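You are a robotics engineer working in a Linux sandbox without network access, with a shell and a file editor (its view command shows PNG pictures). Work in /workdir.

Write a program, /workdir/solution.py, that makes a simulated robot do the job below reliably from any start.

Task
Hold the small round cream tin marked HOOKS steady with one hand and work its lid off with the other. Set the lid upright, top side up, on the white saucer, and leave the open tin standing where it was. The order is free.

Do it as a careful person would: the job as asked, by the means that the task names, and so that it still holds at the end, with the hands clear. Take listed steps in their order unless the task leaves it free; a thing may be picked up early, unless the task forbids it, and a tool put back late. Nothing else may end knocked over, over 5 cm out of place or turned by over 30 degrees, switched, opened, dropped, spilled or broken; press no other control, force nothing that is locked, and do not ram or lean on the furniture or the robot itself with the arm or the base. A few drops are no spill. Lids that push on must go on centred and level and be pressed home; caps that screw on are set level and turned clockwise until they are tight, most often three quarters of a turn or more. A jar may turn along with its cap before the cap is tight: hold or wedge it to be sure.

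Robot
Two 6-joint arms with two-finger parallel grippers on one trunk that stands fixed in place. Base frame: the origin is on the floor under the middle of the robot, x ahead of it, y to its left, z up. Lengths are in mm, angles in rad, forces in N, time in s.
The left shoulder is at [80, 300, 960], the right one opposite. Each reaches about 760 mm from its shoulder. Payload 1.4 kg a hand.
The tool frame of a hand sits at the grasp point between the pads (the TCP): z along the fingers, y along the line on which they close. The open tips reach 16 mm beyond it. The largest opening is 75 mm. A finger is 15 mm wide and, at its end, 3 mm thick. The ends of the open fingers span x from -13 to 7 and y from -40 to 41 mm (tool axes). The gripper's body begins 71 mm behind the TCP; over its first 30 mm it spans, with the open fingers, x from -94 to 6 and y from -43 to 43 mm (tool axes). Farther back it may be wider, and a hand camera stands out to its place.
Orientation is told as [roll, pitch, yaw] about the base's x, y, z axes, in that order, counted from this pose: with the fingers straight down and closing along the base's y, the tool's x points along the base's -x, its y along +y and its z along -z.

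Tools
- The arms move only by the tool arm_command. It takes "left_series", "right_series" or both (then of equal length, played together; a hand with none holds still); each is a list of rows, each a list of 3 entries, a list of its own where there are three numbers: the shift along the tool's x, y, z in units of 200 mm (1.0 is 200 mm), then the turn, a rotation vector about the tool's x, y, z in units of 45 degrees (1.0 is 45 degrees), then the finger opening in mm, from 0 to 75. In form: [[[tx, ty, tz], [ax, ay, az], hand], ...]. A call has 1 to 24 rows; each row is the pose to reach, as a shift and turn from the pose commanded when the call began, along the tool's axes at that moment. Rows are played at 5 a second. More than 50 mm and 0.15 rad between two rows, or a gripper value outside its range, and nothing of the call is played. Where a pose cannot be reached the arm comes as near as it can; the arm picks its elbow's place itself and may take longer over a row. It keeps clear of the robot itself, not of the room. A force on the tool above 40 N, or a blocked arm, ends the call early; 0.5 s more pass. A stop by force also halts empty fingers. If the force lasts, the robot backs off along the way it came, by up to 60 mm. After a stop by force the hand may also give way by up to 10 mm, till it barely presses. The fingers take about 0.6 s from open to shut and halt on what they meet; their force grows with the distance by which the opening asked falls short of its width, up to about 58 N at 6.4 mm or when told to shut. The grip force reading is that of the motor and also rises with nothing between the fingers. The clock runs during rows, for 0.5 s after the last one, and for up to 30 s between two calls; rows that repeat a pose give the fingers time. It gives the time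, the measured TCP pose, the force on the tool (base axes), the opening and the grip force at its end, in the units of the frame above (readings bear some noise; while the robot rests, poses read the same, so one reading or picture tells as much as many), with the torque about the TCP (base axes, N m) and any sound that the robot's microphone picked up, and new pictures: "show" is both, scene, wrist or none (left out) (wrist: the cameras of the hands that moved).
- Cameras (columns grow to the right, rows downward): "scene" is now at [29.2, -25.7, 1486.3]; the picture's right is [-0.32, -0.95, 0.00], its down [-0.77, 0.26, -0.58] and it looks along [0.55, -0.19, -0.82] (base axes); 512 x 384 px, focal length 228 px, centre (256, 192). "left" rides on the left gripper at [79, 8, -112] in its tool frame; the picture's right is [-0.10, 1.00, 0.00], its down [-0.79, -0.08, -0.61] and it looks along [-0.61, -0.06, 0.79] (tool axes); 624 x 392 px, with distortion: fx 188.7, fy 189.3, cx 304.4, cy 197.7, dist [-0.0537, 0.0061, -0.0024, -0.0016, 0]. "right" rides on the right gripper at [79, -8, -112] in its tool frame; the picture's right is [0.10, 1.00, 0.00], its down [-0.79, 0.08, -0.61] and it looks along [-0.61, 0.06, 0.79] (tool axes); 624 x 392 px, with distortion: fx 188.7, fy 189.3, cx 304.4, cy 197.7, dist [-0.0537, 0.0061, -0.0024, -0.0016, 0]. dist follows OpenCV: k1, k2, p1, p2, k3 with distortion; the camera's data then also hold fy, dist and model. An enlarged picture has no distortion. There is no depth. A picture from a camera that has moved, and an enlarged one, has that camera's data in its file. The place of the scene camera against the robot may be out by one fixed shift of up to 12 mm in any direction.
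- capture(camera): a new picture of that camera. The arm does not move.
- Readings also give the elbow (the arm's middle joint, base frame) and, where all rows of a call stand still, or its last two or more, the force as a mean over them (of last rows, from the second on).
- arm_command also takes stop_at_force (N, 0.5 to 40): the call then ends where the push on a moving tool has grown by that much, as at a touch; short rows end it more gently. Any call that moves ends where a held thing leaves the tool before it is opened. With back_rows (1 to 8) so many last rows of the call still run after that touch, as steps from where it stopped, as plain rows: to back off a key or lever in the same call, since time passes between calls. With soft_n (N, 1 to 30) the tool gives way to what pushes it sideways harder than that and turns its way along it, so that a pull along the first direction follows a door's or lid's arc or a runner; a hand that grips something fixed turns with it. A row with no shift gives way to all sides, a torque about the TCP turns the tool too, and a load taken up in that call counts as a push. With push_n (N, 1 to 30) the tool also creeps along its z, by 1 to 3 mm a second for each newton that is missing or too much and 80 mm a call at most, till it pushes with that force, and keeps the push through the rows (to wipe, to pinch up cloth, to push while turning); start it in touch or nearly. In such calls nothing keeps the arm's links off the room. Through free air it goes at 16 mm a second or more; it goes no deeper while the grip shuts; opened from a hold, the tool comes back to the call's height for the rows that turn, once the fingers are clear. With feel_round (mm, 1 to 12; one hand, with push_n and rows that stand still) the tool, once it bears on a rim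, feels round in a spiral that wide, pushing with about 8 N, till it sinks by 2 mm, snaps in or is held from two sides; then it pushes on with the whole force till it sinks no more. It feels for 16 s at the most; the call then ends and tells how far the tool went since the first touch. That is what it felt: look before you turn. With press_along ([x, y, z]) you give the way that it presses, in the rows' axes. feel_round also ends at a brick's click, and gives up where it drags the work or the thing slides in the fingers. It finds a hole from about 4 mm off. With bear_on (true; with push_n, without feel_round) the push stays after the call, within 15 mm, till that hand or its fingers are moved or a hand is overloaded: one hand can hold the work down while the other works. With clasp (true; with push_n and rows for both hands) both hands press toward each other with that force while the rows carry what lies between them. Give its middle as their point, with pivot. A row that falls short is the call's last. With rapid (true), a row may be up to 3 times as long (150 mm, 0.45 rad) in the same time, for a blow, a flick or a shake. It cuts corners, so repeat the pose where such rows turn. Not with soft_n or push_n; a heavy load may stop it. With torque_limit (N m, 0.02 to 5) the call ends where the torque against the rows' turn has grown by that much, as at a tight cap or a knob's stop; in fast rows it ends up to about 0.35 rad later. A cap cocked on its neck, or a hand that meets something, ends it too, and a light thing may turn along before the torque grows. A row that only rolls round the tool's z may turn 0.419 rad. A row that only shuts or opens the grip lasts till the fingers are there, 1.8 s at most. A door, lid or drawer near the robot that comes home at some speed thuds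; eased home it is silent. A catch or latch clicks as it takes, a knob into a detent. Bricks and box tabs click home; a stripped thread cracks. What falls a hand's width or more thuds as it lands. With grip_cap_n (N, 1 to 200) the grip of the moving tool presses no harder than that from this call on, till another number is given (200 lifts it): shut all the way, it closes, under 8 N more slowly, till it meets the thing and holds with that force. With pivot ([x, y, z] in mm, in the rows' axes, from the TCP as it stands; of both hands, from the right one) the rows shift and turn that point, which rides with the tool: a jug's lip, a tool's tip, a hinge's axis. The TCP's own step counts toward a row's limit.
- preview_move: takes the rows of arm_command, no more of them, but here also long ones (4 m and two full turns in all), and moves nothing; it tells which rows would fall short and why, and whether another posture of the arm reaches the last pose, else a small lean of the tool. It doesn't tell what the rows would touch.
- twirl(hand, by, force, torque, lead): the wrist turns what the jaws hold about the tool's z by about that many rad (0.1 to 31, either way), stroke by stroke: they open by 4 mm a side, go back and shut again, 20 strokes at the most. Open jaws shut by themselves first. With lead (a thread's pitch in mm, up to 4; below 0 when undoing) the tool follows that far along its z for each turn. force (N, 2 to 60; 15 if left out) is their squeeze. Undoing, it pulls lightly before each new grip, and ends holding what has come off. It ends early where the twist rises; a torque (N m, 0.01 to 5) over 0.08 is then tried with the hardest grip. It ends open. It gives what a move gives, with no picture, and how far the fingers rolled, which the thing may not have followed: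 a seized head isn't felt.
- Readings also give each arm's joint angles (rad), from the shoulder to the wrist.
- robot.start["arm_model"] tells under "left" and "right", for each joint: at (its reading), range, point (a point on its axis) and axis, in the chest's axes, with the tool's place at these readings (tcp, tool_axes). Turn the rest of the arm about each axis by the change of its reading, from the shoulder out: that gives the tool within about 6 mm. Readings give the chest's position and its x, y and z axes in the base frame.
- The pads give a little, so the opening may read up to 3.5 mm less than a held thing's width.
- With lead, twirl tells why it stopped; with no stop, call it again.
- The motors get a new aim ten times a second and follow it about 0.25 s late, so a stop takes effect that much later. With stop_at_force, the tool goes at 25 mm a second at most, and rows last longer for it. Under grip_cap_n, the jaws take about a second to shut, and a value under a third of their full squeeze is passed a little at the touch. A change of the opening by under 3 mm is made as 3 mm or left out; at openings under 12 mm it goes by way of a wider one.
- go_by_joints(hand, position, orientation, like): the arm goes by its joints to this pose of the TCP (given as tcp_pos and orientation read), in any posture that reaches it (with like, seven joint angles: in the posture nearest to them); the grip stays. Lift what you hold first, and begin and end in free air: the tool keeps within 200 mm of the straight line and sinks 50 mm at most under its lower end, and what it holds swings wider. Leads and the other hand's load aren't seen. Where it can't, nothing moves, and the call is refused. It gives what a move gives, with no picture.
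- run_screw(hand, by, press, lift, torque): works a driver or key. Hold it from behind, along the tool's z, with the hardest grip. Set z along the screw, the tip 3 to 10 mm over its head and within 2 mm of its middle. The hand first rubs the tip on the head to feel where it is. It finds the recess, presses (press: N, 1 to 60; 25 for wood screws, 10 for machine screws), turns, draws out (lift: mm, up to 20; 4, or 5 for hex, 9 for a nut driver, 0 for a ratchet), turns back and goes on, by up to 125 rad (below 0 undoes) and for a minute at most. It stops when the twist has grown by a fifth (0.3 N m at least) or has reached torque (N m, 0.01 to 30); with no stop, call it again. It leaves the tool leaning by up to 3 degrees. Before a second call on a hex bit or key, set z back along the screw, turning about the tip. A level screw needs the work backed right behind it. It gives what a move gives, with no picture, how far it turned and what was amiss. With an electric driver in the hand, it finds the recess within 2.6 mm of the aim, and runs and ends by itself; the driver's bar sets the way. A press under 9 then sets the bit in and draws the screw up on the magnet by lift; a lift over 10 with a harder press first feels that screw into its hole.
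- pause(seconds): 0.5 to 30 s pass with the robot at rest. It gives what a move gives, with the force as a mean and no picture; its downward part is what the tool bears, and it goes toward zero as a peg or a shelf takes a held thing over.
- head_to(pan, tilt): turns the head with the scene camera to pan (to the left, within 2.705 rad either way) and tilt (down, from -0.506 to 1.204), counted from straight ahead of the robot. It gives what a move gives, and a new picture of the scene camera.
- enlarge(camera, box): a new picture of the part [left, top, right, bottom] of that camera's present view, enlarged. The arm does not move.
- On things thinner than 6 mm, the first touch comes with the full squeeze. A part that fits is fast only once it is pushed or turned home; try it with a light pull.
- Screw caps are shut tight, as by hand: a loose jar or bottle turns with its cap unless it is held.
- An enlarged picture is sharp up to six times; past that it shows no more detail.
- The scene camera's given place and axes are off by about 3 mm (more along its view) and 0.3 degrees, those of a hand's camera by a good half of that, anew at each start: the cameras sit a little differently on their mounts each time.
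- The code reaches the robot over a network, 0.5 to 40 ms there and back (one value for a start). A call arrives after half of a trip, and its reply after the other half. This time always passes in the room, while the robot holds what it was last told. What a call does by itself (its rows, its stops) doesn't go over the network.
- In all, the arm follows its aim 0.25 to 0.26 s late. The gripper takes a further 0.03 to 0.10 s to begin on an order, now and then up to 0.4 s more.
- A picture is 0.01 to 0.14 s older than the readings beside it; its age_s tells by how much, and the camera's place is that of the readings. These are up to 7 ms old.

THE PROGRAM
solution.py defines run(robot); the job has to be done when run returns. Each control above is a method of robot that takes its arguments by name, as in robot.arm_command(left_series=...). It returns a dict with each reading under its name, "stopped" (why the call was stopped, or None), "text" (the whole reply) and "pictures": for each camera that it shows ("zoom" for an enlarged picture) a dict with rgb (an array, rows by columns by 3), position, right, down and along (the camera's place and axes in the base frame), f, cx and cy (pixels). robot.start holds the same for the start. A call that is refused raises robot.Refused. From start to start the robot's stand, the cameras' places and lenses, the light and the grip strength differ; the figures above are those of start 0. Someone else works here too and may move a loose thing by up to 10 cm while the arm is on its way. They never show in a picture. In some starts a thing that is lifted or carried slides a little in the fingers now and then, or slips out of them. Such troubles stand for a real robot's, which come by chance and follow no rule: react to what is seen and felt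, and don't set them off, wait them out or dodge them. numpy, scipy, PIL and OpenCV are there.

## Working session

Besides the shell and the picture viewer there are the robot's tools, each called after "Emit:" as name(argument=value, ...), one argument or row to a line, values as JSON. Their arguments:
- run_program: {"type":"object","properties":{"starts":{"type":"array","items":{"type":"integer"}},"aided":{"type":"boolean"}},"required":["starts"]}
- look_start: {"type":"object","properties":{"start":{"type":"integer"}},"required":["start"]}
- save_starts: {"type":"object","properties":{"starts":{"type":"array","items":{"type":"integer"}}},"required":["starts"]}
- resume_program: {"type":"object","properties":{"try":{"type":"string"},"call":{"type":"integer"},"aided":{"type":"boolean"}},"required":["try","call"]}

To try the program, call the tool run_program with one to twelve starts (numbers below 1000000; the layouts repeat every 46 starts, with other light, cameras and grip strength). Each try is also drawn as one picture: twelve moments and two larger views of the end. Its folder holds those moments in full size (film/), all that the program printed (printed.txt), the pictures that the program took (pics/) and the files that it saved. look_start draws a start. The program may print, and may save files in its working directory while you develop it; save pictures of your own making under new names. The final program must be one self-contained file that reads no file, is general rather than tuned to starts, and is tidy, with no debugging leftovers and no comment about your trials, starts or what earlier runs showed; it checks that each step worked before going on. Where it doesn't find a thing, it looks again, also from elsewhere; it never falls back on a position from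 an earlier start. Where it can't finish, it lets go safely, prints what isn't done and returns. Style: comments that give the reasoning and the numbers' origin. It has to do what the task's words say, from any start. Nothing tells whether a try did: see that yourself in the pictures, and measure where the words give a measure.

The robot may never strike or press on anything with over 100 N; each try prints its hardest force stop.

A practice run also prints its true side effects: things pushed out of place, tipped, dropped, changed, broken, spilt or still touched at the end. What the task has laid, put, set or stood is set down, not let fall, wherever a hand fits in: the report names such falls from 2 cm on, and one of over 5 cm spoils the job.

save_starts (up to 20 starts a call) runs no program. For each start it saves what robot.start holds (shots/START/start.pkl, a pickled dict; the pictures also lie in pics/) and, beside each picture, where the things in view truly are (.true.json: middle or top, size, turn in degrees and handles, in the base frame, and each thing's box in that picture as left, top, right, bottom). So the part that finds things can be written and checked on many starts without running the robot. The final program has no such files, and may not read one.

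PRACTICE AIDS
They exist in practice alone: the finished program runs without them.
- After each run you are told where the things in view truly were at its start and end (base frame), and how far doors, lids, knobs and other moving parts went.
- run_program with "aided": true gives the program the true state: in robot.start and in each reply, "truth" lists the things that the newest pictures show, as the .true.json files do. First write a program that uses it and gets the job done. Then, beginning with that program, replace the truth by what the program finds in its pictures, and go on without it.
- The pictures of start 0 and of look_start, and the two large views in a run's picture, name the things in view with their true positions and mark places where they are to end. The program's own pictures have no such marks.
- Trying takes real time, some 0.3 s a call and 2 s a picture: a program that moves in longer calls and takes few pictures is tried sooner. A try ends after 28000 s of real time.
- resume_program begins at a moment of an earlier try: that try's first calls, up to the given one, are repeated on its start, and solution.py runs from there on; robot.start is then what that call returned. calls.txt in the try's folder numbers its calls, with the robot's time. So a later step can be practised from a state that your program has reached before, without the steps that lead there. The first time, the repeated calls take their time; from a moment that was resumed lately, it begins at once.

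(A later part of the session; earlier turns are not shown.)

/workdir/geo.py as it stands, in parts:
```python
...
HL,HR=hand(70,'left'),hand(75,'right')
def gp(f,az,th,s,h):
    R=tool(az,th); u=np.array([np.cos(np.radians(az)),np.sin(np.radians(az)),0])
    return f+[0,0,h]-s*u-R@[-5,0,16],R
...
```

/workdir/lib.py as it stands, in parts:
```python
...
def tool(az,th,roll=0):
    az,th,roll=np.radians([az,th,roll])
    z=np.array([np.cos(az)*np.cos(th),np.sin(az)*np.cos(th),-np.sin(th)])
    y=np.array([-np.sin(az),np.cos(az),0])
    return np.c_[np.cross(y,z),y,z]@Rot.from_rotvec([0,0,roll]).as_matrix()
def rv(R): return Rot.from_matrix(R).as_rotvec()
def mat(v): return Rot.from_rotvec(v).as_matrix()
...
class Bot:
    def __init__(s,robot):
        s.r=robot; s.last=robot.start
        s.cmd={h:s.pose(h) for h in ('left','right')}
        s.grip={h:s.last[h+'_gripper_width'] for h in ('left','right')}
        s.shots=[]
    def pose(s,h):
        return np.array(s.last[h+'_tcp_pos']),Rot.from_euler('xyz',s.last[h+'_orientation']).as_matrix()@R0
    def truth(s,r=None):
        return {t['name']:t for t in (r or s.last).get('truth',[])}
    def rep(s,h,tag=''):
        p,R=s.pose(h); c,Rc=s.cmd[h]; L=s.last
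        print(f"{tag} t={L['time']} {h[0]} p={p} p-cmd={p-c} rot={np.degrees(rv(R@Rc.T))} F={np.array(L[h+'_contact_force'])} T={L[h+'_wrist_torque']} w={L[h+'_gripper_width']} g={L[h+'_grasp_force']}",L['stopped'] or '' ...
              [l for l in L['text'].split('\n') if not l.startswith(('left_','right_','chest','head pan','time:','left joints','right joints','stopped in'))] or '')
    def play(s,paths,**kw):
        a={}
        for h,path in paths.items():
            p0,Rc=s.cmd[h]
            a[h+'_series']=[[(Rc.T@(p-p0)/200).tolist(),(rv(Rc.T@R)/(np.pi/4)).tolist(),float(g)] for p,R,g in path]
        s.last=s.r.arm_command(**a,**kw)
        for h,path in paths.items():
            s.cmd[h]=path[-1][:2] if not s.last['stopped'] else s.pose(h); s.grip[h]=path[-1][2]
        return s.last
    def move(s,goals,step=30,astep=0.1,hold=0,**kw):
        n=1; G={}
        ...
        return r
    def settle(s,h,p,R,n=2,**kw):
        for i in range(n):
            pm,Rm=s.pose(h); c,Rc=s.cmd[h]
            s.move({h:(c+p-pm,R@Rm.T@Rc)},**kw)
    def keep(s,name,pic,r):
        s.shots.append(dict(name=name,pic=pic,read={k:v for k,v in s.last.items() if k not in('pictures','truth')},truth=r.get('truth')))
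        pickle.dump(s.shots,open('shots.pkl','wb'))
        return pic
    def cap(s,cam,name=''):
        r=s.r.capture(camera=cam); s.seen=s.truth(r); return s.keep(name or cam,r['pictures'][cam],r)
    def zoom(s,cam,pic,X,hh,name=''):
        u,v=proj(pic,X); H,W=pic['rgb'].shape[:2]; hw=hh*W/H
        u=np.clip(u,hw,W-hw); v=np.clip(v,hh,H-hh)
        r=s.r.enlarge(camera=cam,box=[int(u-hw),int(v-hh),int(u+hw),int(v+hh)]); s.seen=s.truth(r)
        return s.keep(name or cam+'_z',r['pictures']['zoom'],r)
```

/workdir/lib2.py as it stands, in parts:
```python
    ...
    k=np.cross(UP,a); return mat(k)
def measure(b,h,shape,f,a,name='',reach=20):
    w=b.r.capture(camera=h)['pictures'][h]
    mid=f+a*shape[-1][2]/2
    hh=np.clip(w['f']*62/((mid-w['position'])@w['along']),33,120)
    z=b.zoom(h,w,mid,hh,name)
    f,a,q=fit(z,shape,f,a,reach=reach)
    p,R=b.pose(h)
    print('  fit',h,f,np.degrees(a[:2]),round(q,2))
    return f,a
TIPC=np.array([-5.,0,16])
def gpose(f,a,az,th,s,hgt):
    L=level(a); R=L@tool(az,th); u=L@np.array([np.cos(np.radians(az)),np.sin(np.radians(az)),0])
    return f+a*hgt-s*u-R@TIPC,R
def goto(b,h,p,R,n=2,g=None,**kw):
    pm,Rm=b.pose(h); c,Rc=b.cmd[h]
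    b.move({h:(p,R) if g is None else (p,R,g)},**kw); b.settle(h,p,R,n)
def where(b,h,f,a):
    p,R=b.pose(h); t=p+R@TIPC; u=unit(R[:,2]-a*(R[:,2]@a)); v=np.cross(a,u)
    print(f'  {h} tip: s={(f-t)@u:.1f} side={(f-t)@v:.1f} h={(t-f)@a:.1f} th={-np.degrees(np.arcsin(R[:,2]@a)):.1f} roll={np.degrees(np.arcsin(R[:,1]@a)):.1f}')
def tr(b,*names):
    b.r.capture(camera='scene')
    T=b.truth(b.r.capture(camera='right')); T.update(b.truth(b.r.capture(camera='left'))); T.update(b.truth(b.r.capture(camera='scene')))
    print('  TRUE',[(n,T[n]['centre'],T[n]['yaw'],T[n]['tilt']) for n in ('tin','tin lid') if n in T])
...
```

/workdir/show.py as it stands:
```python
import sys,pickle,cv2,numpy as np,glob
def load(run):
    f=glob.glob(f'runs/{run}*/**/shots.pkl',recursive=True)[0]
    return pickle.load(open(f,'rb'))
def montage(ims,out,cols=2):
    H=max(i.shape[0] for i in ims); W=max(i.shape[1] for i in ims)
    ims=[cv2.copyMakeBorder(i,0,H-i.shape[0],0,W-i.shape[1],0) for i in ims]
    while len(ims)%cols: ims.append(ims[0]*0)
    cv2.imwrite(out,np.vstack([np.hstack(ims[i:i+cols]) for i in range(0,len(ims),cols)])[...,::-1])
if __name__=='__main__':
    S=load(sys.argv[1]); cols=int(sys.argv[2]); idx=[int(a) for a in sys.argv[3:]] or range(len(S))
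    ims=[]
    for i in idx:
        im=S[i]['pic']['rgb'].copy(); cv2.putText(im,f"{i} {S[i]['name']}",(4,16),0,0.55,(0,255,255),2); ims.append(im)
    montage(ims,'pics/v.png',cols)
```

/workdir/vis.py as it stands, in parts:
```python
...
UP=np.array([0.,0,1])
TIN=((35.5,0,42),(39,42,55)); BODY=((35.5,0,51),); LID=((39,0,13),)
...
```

```bash
cd /workdir; cat > geo2.py <<'E'
from geo import *
def gf(f,az,th,s,h,roll=180):
    R=tool(az,th,roll); u=np.array([np.cos(np.radians(az)),np.sin(np.radians(az)),0])
    return f+[0,0,h]-s*u-R@[6,0,16],R
f=np.zeros(3)
for thl in (45,50):
  p,R=gf(f,0,thl,1,25); L=HL@R.T+p; tree=cKDTree(L); print('lowest',L[:,2].min())
  for up in (0,15,30):
    for th in (30,35,40,45):
        out=[]
        for d in range(130,231,10):
            p,R=gp(f,d,th,12,46+up); out.append(int(tree.query(HR@R.T+p)[0].min()))
        print(thl,up,th,out)
for x,y in ((540,0),(540,60),(540,120),(570,60),(570,120),(600,120)):
    f=np.array([x,y,860.]); out=[]
    for az in range(-70,-121,-10):
        best=None
        for q6 in (-1.6,1.6):
            q,e=kin.ik('left',*gf(f,az,47,1,25),q0=[0,.8,0,1,1,2.3,q6])
            if best is None or e<best[1]: best=(q,e)
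        q,e=best; out.append(f'{az}:{q[3]:.1f}/{q[4]:.1f}/{q[6]:.1f}' if e<1 else f'{az}:X{e:.0f}')
    print(x,y,' '.join(out)); out=[]
    for az in range(40,101,10):
        q,e=kin.ik('right',*gp(f,az,40,12,45)); out.append(f'{az}:{q[3]:.1f}/{q[4]:.1f}' if e<1 else f'{az}:X')
    print('      R',' '.join(out))
E
python3 geo2.py; python3 - <<'E'
import pickle,cv2
d=pickle.load(open('/workdir/shots/0/start.pkl','rb'))
cv2.imwrite('/workdir/pics/v.png',cv2.resize(d['pictures']['right']['rgb'][60:330,:,::-1],None,fx=1.6,fy=1.6))
E
```

```text
lowest 14.732809537171327
45 0 30 [0, 1, 6, 11, 16, 21, 16, 11, 6, 1, 0]
45 0 35 [0, 2, 7, 12, 17, 22, 17, 12, 7, 2, 0]
45 0 40 [0, 2, 8, 13, 18, 23, 18, 13, 8, 2, 0]
45 0 45 [1, 3, 8, 13, 19, 24, 19, 13, 8, 3, 1]
45 15 30 [5, 10, 16, 21, 26, 31, 26, 21, 16, 10, 5]
45 15 35 [6, 11, 16, 22, 27, 32, 27, 22, 16, 11, 6]
45 15 40 [7, 12, 17, 23, 28, 33, 28, 23, 17, 12, 7]
45 15 45 [7, 13, 18, 24, 29, 34, 29, 24, 18, 13, 7]
45 30 30 [16, 21, 26, 31, 37, 42, 37, 31, 26, 21, 16]
45 30 35 [16, 22, 27, 32, 38, 43, 38, 32, 27, 22, 16]
45 30 40 [17, 22, 28, 33, 39, 44, 39, 33, 28, 22, 17]
45 30 45 [14, 20, 26, 31, 37, 42, 40, 34, 29, 23, 18]
lowest 17.92933629344794
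50 0 30 [0, 0, 5, 11, 16, 21, 16, 11, 5, 0, 0]
50 0 35 [0, 0, 6, 12, 17, 22, 17, 12, 6, 0, 0]
50 0 40 [0, 1, 6, 12, 18, 23, 18, 12, 6, 1, 0]
50 0 45 [0, 1, 6, 12, 18, 23, 18, 12, 6, 1, 0]
50 15 30 [2, 8, 14, 20, 25, 31, 25, 20, 14, 8, 2]
50 15 35 [3, 9, 14, 20, 26, 32, 26, 20, 14, 9, 3]
50 15 40 [4, 9, 15, 21, 27, 33, 27, 21, 15, 9, 4]
50 15 45 [5, 10, 14, 18, 23, 26, 25, 21, 16, 10, 5]
50 30 30 [12, 17, 23, 29, 35, 40, 35, 29, 23, 17, 12]
50 30 35 [13, 18, 24, 30, 36, 41, 36, 30, 24, 18, 13]
50 30 40 [13, 19, 25, 30, 34, 38, 37, 31, 25, 19, 13]
50 30 45 [8, 11, 15, 20, 24, 27, 26, 25, 23, 20, 14]
540 0 -70:X70 -80:X24 -90:1.1/0.9/1.9 -100:0.5/1.3/1.7 -110:X25 -120:X54
      R 40:1.7/0.1 50:1.6/0.2 60:1.5/0.3 70:1.4/0.4 80:1.2/0.6 90:0.9/1.0 100:X
540 60 -70:X41 -80:1.4/0.6/2.0 -90:1.1/0.9/1.8 -100:0.7/1.3/1.5 -110:X22 -120:X52
      R 40:1.5/0.2 50:1.4/0.2 60:1.4/0.3 70:1.2/0.4 80:1.0/0.6 90:0.7/1.0 100:X
540 120 -70:X10 -80:1.4/0.8/1.9 -90:1.1/1.1/1.6 -100:0.6/1.5/1.4 -110:X27 -120:X56
      R 40:1.2/0.3 50:1.2/0.3 60:1.1/0.4 70:1.0/0.5 80:0.7/0.7 90:X 100:X
570 60 -70:X39 -80:1.2/0.7/2.0 -90:0.8/1.1/1.8 -100:X14 -110:X43 -120:X73
      R 40:1.3/0.2 50:1.3/0.3 60:1.2/0.4 70:1.0/0.5 80:0.7/0.8 90:X 100:X
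570 120 -70:X9 -80:1.2/0.9/1.9 -90:0.8/1.2/1.6 -100:X16 -110:X46 -120:X76
      R 40:1.0/0.4 50:1.0/0.4 60:0.9/0.5 70:0.6/0.7 80:X 90:X 100:X
600 120 -70:X8 -80:0.9/1.0/1.9 -90:X8 -100:X38 -110:X67 -120:X96
      R 40:0.7/0.5 50:0.7/0.5 60:0.4/0.7 70:X 80:X 90:X 100:X
```

View /workdir/pics/v.png

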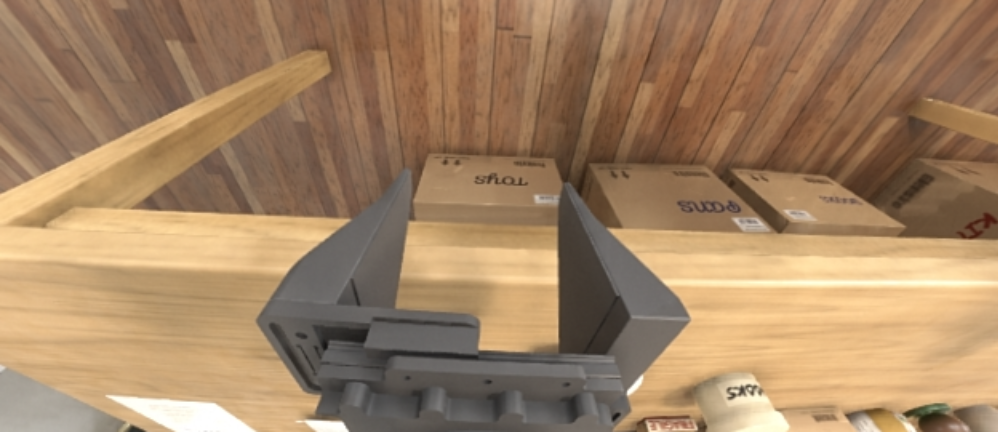

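```bash
cd /workdir; python3 - <<'E'
s=open('lib.py').read()
s=s.replace("        s.shots=[]\n","        s.shots=[]; s.log=[]\n")
s=s.replace("; s.grip[h]=path[-1][2]\n","; s.grip[h]=path[-1][2]\n            s.log.append((h,s.cmd[h],s.pose(h),s.last[h+'_joint angles'],s.last[h+'_contact_force'],s.last['stopped'])); pickle.dump(s.log,open('log.pkl','wb'))\n")
s=s.replace("""            pm,Rm=s.pose(h); c,Rc=s.cmd[h]
""","""            pm,Rm=s.pose(h); c,Rc=s.cmd[h]
            if np.linalg.norm(p-pm)<0.8 and np.linalg.norm(rv(R@Rm.T))<.006: break
""")
open('lib.py','w').write(s)
s=open('lib2.py').read()
s=s.replace("def gpose(f,a,az,th,s,hgt):","TIPS={'right':TIPC,'left':np.array([6.,0,16])}\ndef gpose(f,a,az,th,s,hgt,h='right'):")
s=s.replace("R=L@tool(az,th);","R=L@tool(az,th,180*(h=='left'));").replace("-R@TIPC,R","-R@TIPS[h],R").replace("t=p+R@TIPC","t=p+R@TIPS[h]")
s=s.replace("name='',reach=20)","name='',reach=20,tilt_sd=.1)").replace("reach=reach)","reach=reach,tilt_sd=tilt_sd)")
open('lib2.py','w').write(s)
E
cat > exp.py <<'E'
def run(robot):
    b=Bot(robot)
    r=b.last=robot.head_to(pan=0,tilt=0.8); sc=b.keep('scene',r['pictures']['scene'],r)
    T=b.truth(); f=np.array(T['tin']['centre'])*[1,1,0]+[0,0,860]; a=UP
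    b.move({'right':([397,-300,1000],None),'left':([397,300,1000],None)})
    W=np.array([540,30,860.])
    pl,Rl=gpose(W,UP,-90,45,100,110,'left')
    b.move({'left':([450,250,1000],tool(90,90))}); b.rep('left'); print(b.last['left_joint angles'])
    b.move({'left':(pl,Rl)}); b.rep('left'); print(b.last['left_joint angles'])
    az,th=26,40
    b.move({'right':gpose(f,a,az,th,90,110)})
    for s,hg in ((70,75),(35,50),(13,46)):
        goto(b,'right',*gpose(f,a,az,th,s,hg),step=10,n=5); b.rep('right')
        f,a=measure(b,'right',TIN,f,a,tilt_sd=.1 if s>50 else .003); where(b,'right',f,a)
    b.move({'right':(None,None,0)},hold=4); b.rep('right','grip')
    f,a=measure(b,'right',TIN,f,a,tilt_sd=.003); where(b,'right',f,a)
    p,R=b.pose('right'); rel=(R.T@(f-p),R.T@a)
    goto(b,'right',p+[0,0,12],R,step=4,n=3); b.rep('right','lift')
    goto(b,'right',*gpose(W+[0,0,12],a,80,th,13,46),step=12,astep=.06); b.rep('right','carried'); print(b.last['right_joint angles']); tr(b)
    p,R=b.pose('right'); f,a=measure(b,'right',TIN,p+R@rel[0],R@rel[1],tilt_sd=.003); where(b,'right',f,a)
    b.zoom('scene',sc,W+[0,0,40],50)
    fl,al=measure(b,'left',TIN,W+[0,0,12],UP,reach=35); where(b,'left',fl,al)
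E
cat lib.py vis.py lib2.py exp.py > solution.py
```

```text
(no output)
```

Emit:
run_program(
  starts=[0],
  aided=true,
)

```text
start 0: the program ran to its end; ended at 37 s after 46 calls; force stops 0; side effects: tin/cap is still touched; picture: runs/009_start0/film.png
truly, at the start (base frame, mm): tin middle [670.0, 0.0, 886.0], turned -90.0 degrees; pink-rimmed saucer middle [630.0, -200.0, 868.0], turned -90.0 degrees; marker pen middle [780.0, -310.0, 869.0], turned -82.0 degrees; tin lid middle [670.0, 0.0, 908.0], turned -90.0 degrees; contents card middle [805.0, -170.0, 860.0], turned -90.0 degrees; wrapped bundle middle [830.0, 350.0, 888.0], turned -80.0 degrees; rabbit figurine middle [809.0, 471.0, 910.0], turned 160.0 degrees
truly, at the end (base frame, mm): tin middle [536.0, 32.0, 907.0], turned -37.0 degrees; tin lid middle [536.0, 32.0, 930.0], turned -37.0 degrees; pink-rimmed saucer middle [630.0, -200.0, 868.0], turned -90.0 degrees; rubber stamp middle [790.0, -20.0, 898.0], turned -90.0 degrees; small parcel middle [832.0, 160.0, 905.0], turned -90.0 degrees; contents card middle [805.0, -170.0, 860.0], turned -90.0 degrees; ink pad middle [875.0, -30.0, 866.0], turned -90.0 degrees; wrapped bundle middle [830.0, 350.0, 888.0], turned -80.0 degrees; marker pen middle [780.0, -310.0, 869.0], turned -82.0 degrees; rabbit figurine middle [809.0, 471.0, 910.0], turned 160.0 degrees; parcel scale tare key middle [960.0, 90.0, 895.0], slid to -0.0 (shut 0.0, open 3.0)
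truly, parts that move: parcel scale tare key slides from 0 (shut) to 3 (open) mm: -0 at the start, -0 to -0 on the way, -0 at the end; label dial turns from 0 (shut) to 180 (open) degrees: 0 at the start, 0 to 0 on the way, 0 at the end; label printer print key slides from 0 (shut) to 3 (open) mm: -0 at the start, -0 to -0 on the way, -0 at the end
 t=6.3 l p=[451.1 251.3 996.7] p-cmd=[ 1.1  1.3 -3.3] rot=[ 0.1  0.4 -0.2] F=[ 2.9  0.6 -1.1] T=[0.0, -0.04, -0.07] w=75.0 g=0.0  
[0.012, 0.49, 0.0, 1.145, 1.513, 1.573, 1.581]
 t=8.4 l p=[537.7 148.5 978.3] p-cmd=[-2.3  2.9  1.2] rot=[0.5 0.2 0.2] F=[-10.9  -0.7  -2.5] T=[0.11, 0.02, -0.02] w=75.0 g=0.0  
[0.007, 0.888, 0.0, 0.869, 1.375, 0.794, 1.587]
 t=16.3 r p=[594.1 -36.7 941.4] p-cmd=[ 1.5 -1.1  3.9] rot=[ 0.2 -0.5 -0.2] F=[1.8 0.4 1.3] T=[-0.04, 0.03, 0.03] w=75.0 g=0.1  
  fit right [673.6   0.3 853.1] [0.3 2.6] 0.9
  right tip: s=74.1 side=-0.7 h=80.1 th=38.5 roll=2.1
 t=20.3 r p=[628.8 -19.2 910.8] p-cmd=[ 1.6 -1.2  6.5] rot=[ 0.2 -0.7 -0.2] F=[ 1.6 -0.4  1.3] T=[0.0, 0.05, -0.03] w=75.0 g=0.1  
  fit right [673.4   0.7 854.6] [0.3 2.6] 0.9
  right tip: s=34.6 side=0.6 h=48.6 th=40.0 roll=-0.3
 t=25.4 r p=[648.2  -8.7 906.9] p-cmd=[ 1.2 -0.5  3.5] rot=[ 0.1 -0.4  0.2] F=[9.1 5.1 1.3] T=[0.0, 0.12, 0.0] w=75.0 g=0.1  
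  fit right [674.1   0.8 856.2] [0.2 2.6] 0.82
  right tip: s=13.1 side=-0.9 h=43.7 th=40.2 roll=0.0
grip t=27.3 r p=[647.9  -8.9 905.7] p-cmd=[ 0.9 -0.7  2.3] rot=[ 0.1 -0.3  0.1] F=[3.9 1.1 0.7] T=[-0.04, 0.07, 0.06] w=70.8 g=57.5  
  fit right [674.1   1.7 856. ] [0.1 2.6] 0.8
  right tip: s=13.8 side=-0.0 h=42.6 th=40.3 roll=0.1
lift t=31.3 r p=[648.9  -8.6 917.3] p-cmd=[-3.1 -3.  -7.9] rot=[-0.6  1.3 -0.1] F=[11.8  5.5  1.2] T=[-0.06, 0.1, -0.04] w=70.8 g=57.6  
carried t=36.7 r p=[535.5   5.6 927.9] p-cmd=[ -4.1  -1.8 -14.5] rot=[-1.5  1.9 -0.4] F=[ 4.9  2.7 -1.8] T=[0.01, -0.03, -0.08] w=70.5 g=57.0  
[0.436, 0.826, 0.0, 1.004, 0.749, 0.925, -0.77]
  TRUE [('tin', [536.0, 32.0, 907.0], -37.0, 1), ('tin lid', [536.0, 32.0, 930.0], -37.0, 1)]
  fit right [540.2  33.2 877.2] [-0.2  1.5] 0.75
  right tip: s=13.9 side=0.6 h=43.3 th=41.0 roll=-0.0
  fit left [535.8  31.5 871.7] [ 5.2 -1.4] 0.9
  left tip: s=102.8 side=-3.7 h=97.5 th=43.9 roll=-5.3
```

```bash
cd /workdir; python3 show.py 009 2 6 7 8; cat > fr.py <<'E'
import pickle,sys,numpy as np,kin,glob
from lib import rv
np.set_printoptions(precision=1,suppress=True,linewidth=170)
def jac(h,q):
    p,R=kin.fk(h,q); J=[]
    for i in (0,1,3,4,5,6):
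        d=np.zeros(7); d[i]=1e-4; p2,R2=kin.fk(h,np.array(q)+d); J.append(np.r_[p2-p,rv(R2@R.T)]/1e-4)
    return np.array(J).T
L=pickle.load(open(glob.glob(f'runs/{sys.argv[1]}*/log.pkl')[0],'rb')); prev={}
for h,c,m,q,F,st in L:
    q=np.array(q); e=np.r_[c[0]-m[0],rv(c[1]@m[1].T)]
    dq=np.linalg.solve(jac(h,q),e)
    print(h[0],'off',np.round(dq*1e3).astype(int),'moved',np.round((q-prev.get(h,q))[[0,1,3,4,5,6]]*1e3).astype(int),np.array(F)); prev[h]=q
E
python3 fr.py 009
```

```text
r off [  0   3 -14   8   0   0] moved [0 0 0 0 0 0] [-2.2  0.7 -3.2]
l off [  6   3 -17   7   0   4] moved [0 0 0 0 0 0] [-4.7  0.6 -3.5]
l off [  3 -11   4   0  -2   6] moved [  15   40  -61    9   -3 1583] [ 2.9  0.6 -1.1]
l off [  5  13 -14  -4  -8   1] moved [  -5  398 -276 -138 -779    6] [-10.9  -0.7  -2.5]
r off [  4   8  -8 -11   5  -2] moved [  451   141    72 -1080    -9     8] [-7.5 -4.2 -1.7]
r off [  3  12  -9 -14   6  -1] moved [  2 100 -28 -73   2   2] [-6.3 -3.8  0. ]
r off [ 4 12 -9 -8  4 -3] moved [  1  10  -9 -18   5   0] [-9.5 -4.4 -1. ]
r off [  4  14 -11  -2   4  -5] moved [ 0  0  0 -2 -3  0] [-3.7 -2.4 -0.1]
r off [  4  15 -12   5   4  -2] moved [ 0  2  0  0  1 -5] [-3.6 -3.1  0. ]
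r off [ 3  9 -5  3 -1 -1] moved [ 2  3 -7  7  2  0] [-5.2 -3.8 -0.4]
r off [ 2  5  1  3 -3  0] moved [ 0  0  2  0 -2  2] [1.8 0.4 1.3]
r off [  4  14 -12   9   7  -1] moved [   7  217 -284   82   26  -19] [-11.  -6.  -2.]
r off [ 5 12 -5  3 10 -4] moved [  2  16 -23  18   6   1] [-6.1 -4.2 -0.7]
r off [ 4 12 -5  6  3 -2] moved [ 3 -2  7 -9  8 -3] [3.5 1.6 1.1]
r off [ 2 11 -2  5 -2  1] moved [ 0  0  0  0 -1 -2] [ 1.6 -0.4  1.3]
r off [ 0 13 -8  4 -6  0] moved [  -2  139 -267  121    0    2] [-13.6  -6.8  -1.7]
r off [  0  20 -11   8  -4   0] moved [ 0  9 -9  1 -7  0] [-3.2 -1.5  2.1]
r off [  1  23 -16  12  -2   2] moved [-1  5  0  2  0  0] [-0.3 -1.2  1.7]
r off [  0  17 -11   8  -1   2] moved [ 3  6 -3  4  1  0] [-13.2  -7.   -1.1]
r off [  3  11 -10   8   2   3] moved [-5  1  1 -4 -1  0] [-7.  -3.2  0. ]
r off [2 4 2 1 3 4] moved [ 5  0 -8  7  1 -2] [9.1 5.1 1.3]
r off [ 2  6 -6  6  3  3] moved [-2 -1  5 -3  0  2] [3.9 1.1 0.7]
r off [  1   3 -18  -6   0   1] moved [  0   7 -49  62  -1   0] [3.9 1.5 0.5]
r off [  0  -3  -5 -22   0   1] moved [  0   8 -30  11   1   0] [-7.9 -3.2 -1.8]
r off [  1  -3  -6 -21  -1   0] moved [  0  -1   6 -12  -1   0] [-9.5 -4.  -1.9]
r off [  2  -3 -11 -11   0  -1] moved [  0  -4  14 -14   0   0] [11.8  5.5  1.2]
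r off [ -1 -17  -9  -4 -10  -3] moved [ -33 -255  415  158 -671 -749] [ 5.4  2.7 -1.6]
r off [ -2 -19 -15  -7 -14  -5] moved [  0 -14  -7  -1  -5  -2] [-8.4 -2.9 -3.4]
r off [ -4 -19  -7 -12 -13  -5] moved [  0  -1 -10   0  -5   0] [ 4.9  2.7 -1.8]Traceback (most recent call last):
  File "/workdir/show.py", line 14, in <module>
    im=S[i]['pic']['rgb'].copy(); cv2.putText(im,f"{i} {S[i]['name']}",(4,16),0,0.55,(0,255,255),2); ims.append(im)
       ~^^^
IndexError: list index out of range
```

View /workdir/pics/v.png

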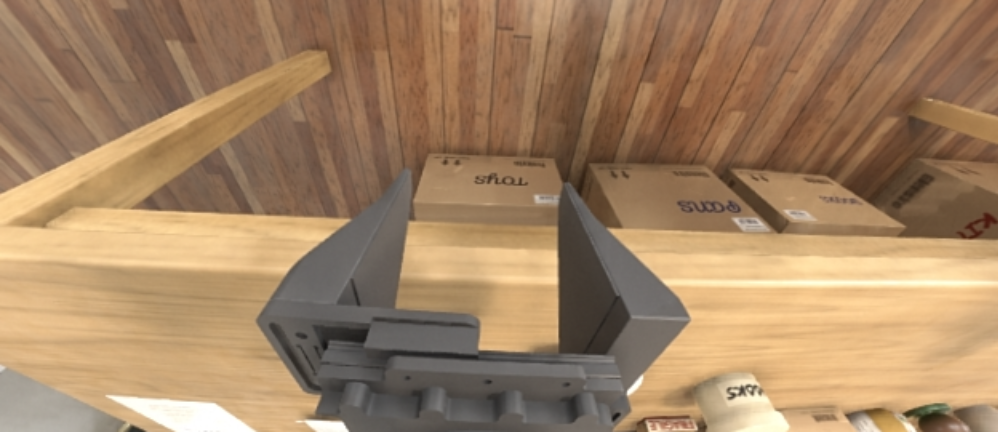

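```bash
cd /workdir; python3 show.py 009 2 4 5 6 7
```

```text
(no output)
```

View /workdir/pics/v.png

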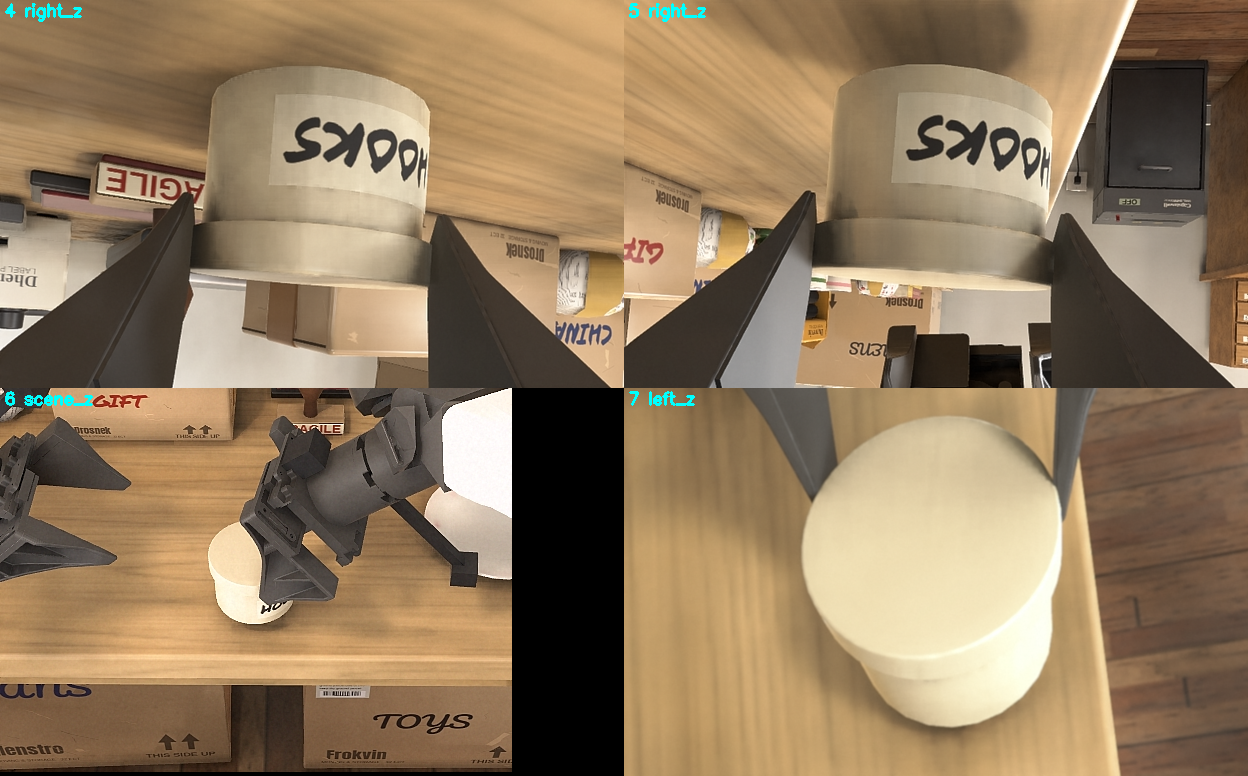

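```bash
cd /workdir; python3 - <<'E'
s=open('lib.py').read()
i=s.index("    def settle("); j=s.index("    def keep(")
s=s[:i]+'''    def jac(s,h):
        m=s.r.start['arm_model'][h]; q=s.last[h+'_joint angles']; R=np.eye(3); t=np.zeros(3); A=[];P=[]
        for a,p,at,qi in zip(m['axis'],m['point'],m['at'],q):
            if not any(a): continue
            A.append(R@a); P.append(R@p+t); Ri=mat(np.array(a)*(qi-at)); t=R@(p-Ri@p)+t; R=R@Ri
        tcp=R@m['tcp']+t
        return np.r_[np.cross(A,tcp-np.array(P)).T,np.array(A).T]
    def settle(s,h,p,R,n=2,tol=.8,**kw):
        band=np.array([3,9,8,7,4,2])*1e-3
        for i in range(n):
            pm,Rm=s.pose(h); c,Rc=s.cmd[h]
            if np.linalg.norm(p-pm)<tol and np.linalg.norm(rv(R@Rm.T))<.012*tol: break
            J=s.jac(h); e=np.linalg.solve(J,np.r_[p-pm,rv(R@Rm.T)]); o=np.linalg.solve(J,np.r_[c-pm,rv(Rc@Rm.T)])
            big=np.abs(e)*np.maximum(np.linalg.norm(J[:3],axis=0),100)>.4*tol
            o=e+np.where(big,np.sign(e)*np.maximum(band,np.sign(e)*o),o)
            d=J@o
            s.move({h:(pm+d[:3],mat(d[3:])@Rm)},**kw)
        else: i=n
        pm,Rm=s.pose(h); print('   settle',i,p-pm,np.degrees(rv(R@Rm.T)))
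'''+s[j:]
open('lib.py','w').write(s)
E
cat > exp.py <<'E'
def run(robot):
    b=Bot(robot)
    r=b.last=robot.head_to(pan=0,tilt=0.8); sc=b.keep('scene',r['pictures']['scene'],r)
    T=b.truth(); f=np.array(T['tin']['centre'])*[1,1,0]+[0,0,860]; a=UP
    b.move({'right':([397,-300,1000],None),'left':([397,300,1000],None)})
    W=np.array([540,30,860.])
    pl,Rl=gpose(W,UP,-90,45,100,110,'left')
    b.move({'left':([450,250,1000],tool(90,90))})
    b.move({'left':(pl,Rl)})
    az,th=26,40
    b.move({'right':gpose(f,a,az,th,90,110)})
    for s,hg in ((70,75),(35,50),(13,46)):
        goto(b,'right',*gpose(f,a,az,th,s,hg),step=10,n=5)
        f,a=measure(b,'right',TIN,f,a,tilt_sd=.1 if s>50 else .003); where(b,'right',f,a)
    b.move({'right':(None,None,0)},hold=4); b.rep('right','grip')
    f,a=measure(b,'right',TIN,f,a,tilt_sd=.003); where(b,'right',f,a)
    p,R=b.pose('right'); rel=(R.T@(f-p),R.T@a)
    goto(b,'right',p+[0,0,10],R,step=4,n=2,)
    W[2]=f[2]
    goto(b,'right',*gpose(W+[0,0,5],a,80,th,13,46),step=12,astep=.06)
    goto(b,'right',*gpose(W+[0,0,-5],a,80,th,13,46),step=3,n=2); b.rep('right','down'); tr(b)
    p,R=b.pose('right'); f,a=measure(b,'right',TIN,p+R@rel[0],R@rel[1],tilt_sd=.003); where(b,'right',f,a)
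    fl,al=measure(b,'left',TIN,W,UP,reach=35); where(b,'left',fl,al)
    for s,hg in ((60,40),(25,23),(3,22)):
        goto(b,'left',*gpose(fl,al,-90,45,s,hg,'left'),step=8,n=5); b.rep('left')
        fl,al=measure(b,'left',TIN,fl,al,tilt_sd=.1 if s>50 else .003); where(b,'left',fl,al)
    b.move({'left':(None,None,0)},hold=4); b.rep('left','grip'); b.rep('right'); tr(b); print(b.last['left_joint angles'])
    b.zoom('scene',sc,W+[0,0,40],32)
    for i in range(14):
        r=b.move({'left':(b.cmd['left'][0]-[0,0,3],None),'right':(b.cmd['right'][0]+[0,0,4],None)},step=2)
        b.rep('left'); b.rep('right')
        if r['stopped'] or b.pose('right')[0][2]-p[2]>18: break
    tr(b); b.zoom('scene',sc,W+[0,0,40],32); w=b.cap('right'); b.cap('left')
E
cat lib.py vis.py lib2.py exp.py > solution.py
```

```text
(no output)
```

Emit:
run_program(
  starts=[0],
  aided=true,
)

```text
start 0: the program ran to its end; ended at 73 s after 99 calls; force stops 0; side effects: tin is still touched; tin/cap is still touched; picture: runs/010_start0/film.png
truly, at the start (base frame, mm): tin middle [670.0, 0.0, 886.0], turned -90.0 degrees; pink-rimmed saucer middle [630.0, -200.0, 868.0], turned -90.0 degrees; marker pen middle [780.0, -310.0, 869.0], turned -82.0 degrees; tin lid middle [670.0, 0.0, 908.0], turned -90.0 degrees; contents card middle [805.0, -170.0, 860.0], turned -90.0 degrees; wrapped bundle middle [830.0, 350.0, 888.0], turned -80.0 degrees; rabbit figurine middle [809.0, 471.0, 910.0], turned 160.0 degrees
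truly, at the end (base frame, mm): tin middle [537.0, 25.0, 900.0], turned -37.0 degrees; tin lid middle [537.0, 27.0, 923.0], turned -37.0 degrees; pink-rimmed saucer middle [630.0, -200.0, 868.0], turned -90.0 degrees; rubber stamp middle [790.0, -20.0, 898.0], turned -90.0 degrees; small parcel middle [832.0, 160.0, 905.0], turned -90.0 degrees; contents card middle [805.0, -170.0, 860.0], turned -90.0 degrees; ink pad middle [875.0, -30.0, 866.0], turned -90.0 degrees; marker pen middle [780.0, -310.0, 869.0], turned -82.0 degrees; wrapped bundle middle [830.0, 350.0, 888.0], turned -80.0 degrees; parcel scale tare key middle [960.0, 90.0, 895.0], slid to -0.0 (shut 0.0, open 3.0)
truly, parts that move: parcel scale tare key slides from 0 (shut) to 3 (open) mm: -0 at the start, -0 to -0 on the way, -0 at the end; label dial turns from 0 (shut) to 180 (open) degrees: 0 at the start, 0 to 0 on the way, 0 at the end; label printer print key slides from 0 (shut) to 3 (open) mm: -0 at the start, -0 to -0 on the way, -0 at the end
 g=52.4  
 t=65.1 l p=[543.7  46.5 885.4] p-cmd=[ 9.  -1.9 38. ] rot=[-2.6 -2.8 -0. ] F=[1.  1.5 9.1] T=[0.96, -0.08, 0.18] w=66.0 g=56.6  
 t=65.1 r p=[536.2   3.2 914. ] p-cmd=[ 5.4  2.3 -2.8] rot=[ 0.  -1.9  0.2] F=[-3.9 -1.4 -3.9] T=[0.05, -0.17, 0.01] w=70.0 g=53.3  
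 t=66.0 l p=[543.9  46.2 885.7] p-cmd=[ 9.2 -2.2 41.3] rot=[-2.7 -2.8  0.2] F=[-0.4  1.5 10. ] T=[1.01, -0.14, 0.31] w=66.0 g=56.7  
 t=66.0 r p=[536.2   2.9 914.7] p-cmd=[ 5.4  2.  -6.1] rot=[-0.2 -1.8  0.4] F=[-5.5 -1.6 -5. ] T=[0.06, -0.22, 0.02] w=70.0 g=53.4  
 t=67.0 l p=[543.9  45.3 887.2] p-cmd=[ 9.2 -3.1 45.8] rot=[-3.7 -2.8  0.1] F=[ 1.5  2.2 11.1] T=[0.98, 0.01, 0.23] w=66.0 g=56.8  
 t=67.0 r p=[536.1   2.  916.9] p-cmd=[ 5.3  1.1 -7.9] rot=[-0.6 -1.7  0.3] F=[-8.  -2.4 -5.8] T=[0.0, -0.29, -0.01] w=70.0 g=52.6  
 t=67.9 l p=[544.1  44.2 888.2] p-cmd=[ 9.4 -4.2 49.8] rot=[-4.3 -2.8  0.1] F=[-0.3  2.2 11.9] T=[0.98, 0.03, 0.18] w=66.0 g=56.9  
 t=67.9 r p=[535.8   1.  919.2] p-cmd=[ 5.   0.1 -9.6] rot=[-0.9 -1.8  0.2] F=[-7.5 -2.4 -5.7] T=[0.01, -0.3, 0.06] w=69.8 g=52.3  
 t=68.8 l p=[544.2  43.9 888.7] p-cmd=[ 9.5 -4.5 53.3] rot=[-4.7 -2.7  0.1] F=[-1.7  2.2 11. ] T=[0.82, 0.11, 0.14] w=66.0 g=56.4  
 t=68.8 r p=[535.9   0.5 920.3] p-cmd=[  5.1  -0.4 -12.5] rot=[-1.2 -1.6  0.4] F=[-6.1 -1.2 -6.6] T=[0.0, -0.33, 0.07] w=69.8 g=52.0  
 t=69.8 l p=[544.3  43.3 889.3] p-cmd=[ 9.6 -5.1 56.9] rot=[-5.1 -2.7 -0. ] F=[-1.4  2.9 12. ] T=[1.0, 0.09, 0.16] w=66.0 g=56.2  
 t=69.8 r p=[536.2  -0.3 921.9] p-cmd=[  5.4  -1.2 -14.9] rot=[-1.5 -1.5  0.5] F=[-2.7  1.2 -6.2] T=[0.02, -0.3, 0.1] w=69.8 g=52.7  
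 t=70.7 l p=[544.4  42.4 890.5] p-cmd=[ 9.7 -6.  61.1] rot=[-5.8 -2.7 -0. ] F=[-2.2  2.7 12.7] T=[1.01, 0.2, 0.1] w=66.0 g=56.1  
 t=70.7 r p=[535.9  -0.8 923.6] p-cmd=[  5.1  -1.7 -17.2] rot=[-1.9 -1.4  0.4] F=[-5.6 -1.5 -6.9] T=[-0.03, -0.34, 0.06] w=69.8 g=51.5  
 t=71.6 l p=[544.5  41.6 891.3] p-cmd=[ 9.8 -6.8 64.9] rot=[-6.5 -2.7  0. ] F=[-3.1  2.3 14.6] T=[0.99, 0.16, 0.11] w=66.0 g=56.4  
 t=71.6 r p=[535.8  -1.6 925.5] p-cmd=[  5.   -2.5 -19.3] rot=[-2.2 -1.3  0.3] F=[-6.4 -1.9 -7.7] T=[-0.04, -0.33, 0.06] w=69.5 g=51.1  
 t=72.5 l p=[544.6  41.1 892.3] p-cmd=[ 9.9 -7.3 68.9] rot=[-7.  -2.6 -0.1] F=[-0.3  2.1 14.4] T=[1.09, 0.28, -0.11] w=65.8 g=55.9  
 t=72.5 r p=[535.8  -1.8 927.2] p-cmd=[  5.   -2.7 -21.6] rot=[-2.5 -1.2  0.4] F=[-6.9 -1.2 -8.2] T=[-0.02, -0.38, 0.05] w=69.5 g=51.0  
  TRUE [('tin', [537.0, 25.0, 900.0], -37.0, 6), ('tin lid', [537.0, 27.0, 923.0], -37.0, 6)]
```

```bash
cd /workdir; head -44 runs/010_start0/printed.txt | cut -c1-200; python3 show.py 010 3 7 8 9 10 11 12
```

```text
   settle 5 [-0.9  1.5 -0.6] [ 0.1 -0.1  0.1]
  fit right [675.2  -2.2 853. ] [0.3 2.6] 0.9
  right tip: s=75.5 side=-1.5 h=80.8 th=38.7 roll=2.2
   settle 5 [-2.2  1.1 -3.5] [-0.1  0.3  0.1]
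  fit right [674.5  -0.8 855. ] [0.2 2.5] 0.9
  right tip: s=33.5 side=3.7 h=51.5 th=39.8 roll=-0.1
   settle 5 [-1.3 -0.5 -1. ] [-0.1  0.4  0.3]
  fit right [675.5  -0.3 856.1] [0.1 2.5] 0.85
  right tip: s=12.6 side=0.2 h=46.1 th=39.6 roll=-0.0
grip t=28.9 r p=[650.6 -10.3 909.2] p-cmd=[ 0.1 -1.2 -6.3] rot=[-0.2  0.7 -0.2] F=[ 1.  -0.4  0.4] T=[0.06, -0.05, 0.03] w=70.8 g=57.9  
  fit right [676.6  -0.2 856.2] [0.2 2.6] 0.83
  right tip: s=13.5 side=-0.1 h=46.1 th=39.6 roll=0.1
   settle 2 [1.7 1.2 2. ] [ 0.3 -0.6  0. ]
   settle 2 [ 0.6 -0.2  3.5] [ 0.1 -0.3 -0.1]
   settle 2 [-1.8 -2.2 -3. ] [-0.7  0.7 -0.2]
down t=40.4 r p=[537.    6.6 907.9] p-cmd=[ 6.2  5.7 15.1] rot=[ 1.9 -2.3  0.5] F=[6.3 2.1 6.1] T=[-0.09, -0.08, -0.07] w=70.5 g=56.6  
  TRUE [('tin', [538.0, 33.0, 886.0], -38.0, 0), ('tin lid', [538.0, 33.0, 908.0], -37.0, 0)]
  fit right [542.2  34.8 854.4] [-0.7  1.7] 0.82
  right tip: s=14.7 side=0.6 h=46.2 th=40.3 roll=0.1
  fit left [536.5  33.1 849.9] [ 4.8 -1.1] 0.77
  left tip: s=101.4 side=-1.2 h=119.9 th=44.1 roll=-5.0
   settle 4 [-0.2 -0.2 -0.7] [ 0.  -0.1  0.1]
 t=46.7 l p=[540.7 108.  898.9] p-cmd=[-0.8  1.4 -8.1] rot=[-0.   1.   0.1] F=[-1.1  0.2 -1.5] T=[-0.03, -0.06, -0.03] w=75.0 g=0.1  
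  fit left [542.4  32.  850.7] [ 4.4 -1.5] 0.78
  left tip: s=61.6 side=6.1 h=38.9 th=44.5 roll=0.5
   settle 5 [-0.6 -0.5 -1.2] [ 0.   0.  -0.2]
 t=52.3 l p=[545.3  72.2 883. ] p-cmd=[ 4.9  3.9 15. ] rot=[-0.7 -1.1  0.6] F=[4.3 0.9 4.7] T=[0.58, 0.21, -0.14] w=75.0 g=0.0  
  fit left [542.3  31.4 851.1] [ 4.5 -1.6] 0.88
  left tip: s=26.2 side=-0.8 h=23.8 th=44.9 roll=-0.1
   settle 5 [-1.3  0.3 -2.5] [ 0.2  0.5 -0. ]
 t=57.4 l p=[545.9  48.8 883.1] p-cmd=[11.2  0.4 17.7] rot=[-0.7 -3.2  0.4] F=[ 6.7 -0.2  4.8] T=[0.59, 0.14, -0.21] w=75.0 g=0.0  
  fit left [541.8  32.  851.7] [ 4.5 -1.6] 0.5
  left tip: s=2.0 side=-1.7 h=24.2 th=44.8 roll=-0.5
grip t=59.4 l p=[544.9  49.1 882.8] p-cmd=[10.2  0.7 17.4] rot=[-0.6 -3.   0.3] F=[ 5.9 -0.8  5.3] T=[0.69, 0.11, -0.06] w=66.2 g=57.8  
 t=59.4 r p=[537.2   6.8 907.9] p-cmd=[ 6.4  5.9 15.1] rot=[ 2.  -2.4  0.5] F=[-0.9 -1.   2.2] T=[0.06, -0.12, -0.05] w=70.5 g=55.6  
  TRUE [('tin', [539.0, 33.0, 886.0], -38.0, 0), ('tin lid', [539.0, 33.0, 908.0], -38.0, 0)]
[0.209, 1.03, 0.0, 0.981, 1.007, 0.817, 1.861]
 t=60.5 l p=[544.9  49.1 882.6] p-cmd=[10.2  0.7 20.2] rot=[-0.6 -2.9  0.2] F=[-3.2  1.2  5.8] T=[1.02, 0.15, -0.39] w=66.0 g=57.4  
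 t=60.5 r p=[537.5   6.2 907.9] p-cmd=[ 6.7  5.3 11.1] rot=[ 2.  -2.3  0.5] F=[-10.4  -3.6  -1.2] T=[0.12, -0.1, -0.05] w=70.5 g=55.5  
 t=61.4 l p=[544.5  48.7 882.8] p-cmd=[ 9.8  0.3 23.4] rot=[-0.9 -2.9  0.3] F=[-1.9  1.6  6.3] T=[0.86, 0.21, -0.34] w=66.0 g=57.5  
 t=61.4 r p=[537.3   5.9 908.6] p-cmd=[6.5 5.  7.8] rot=[ 1.6 -2.3  0.5] F=[-5.7 -1.6 -1.3] T=[0.08, -0.1, -0.02] w=70.2 g=55.4  
 t=62.3 l p=[544.3  48.2 883.2] p-cmd=[ 9.6 -0.2 26.8] rot=[-1.  -2.9  0.3] F=[6.  0.9 7.6] T=[1.02, 0.27, -0.28] w=66.0 g=57.6  
 t=62.3 r p=[537.    5.4 909.4] p-cmd=[6.2 4.5 4.6] rot=[ 1.3 -2.2  0.5] F=[-5.9 -1.6 -2.8] T=[0.1, -0.11, 0.02] w=70.2 g=54.9  
 t=63.2 l p=[544.5  48.1 883.7] p-cmd=[ 9.8 -0.3 30.3] rot=[-1.4 -2.8  0.2] F=[-1.8  0.9  7.8] T=[0.8, -0.1, 0.2] w=66.0 g=57.3  
```

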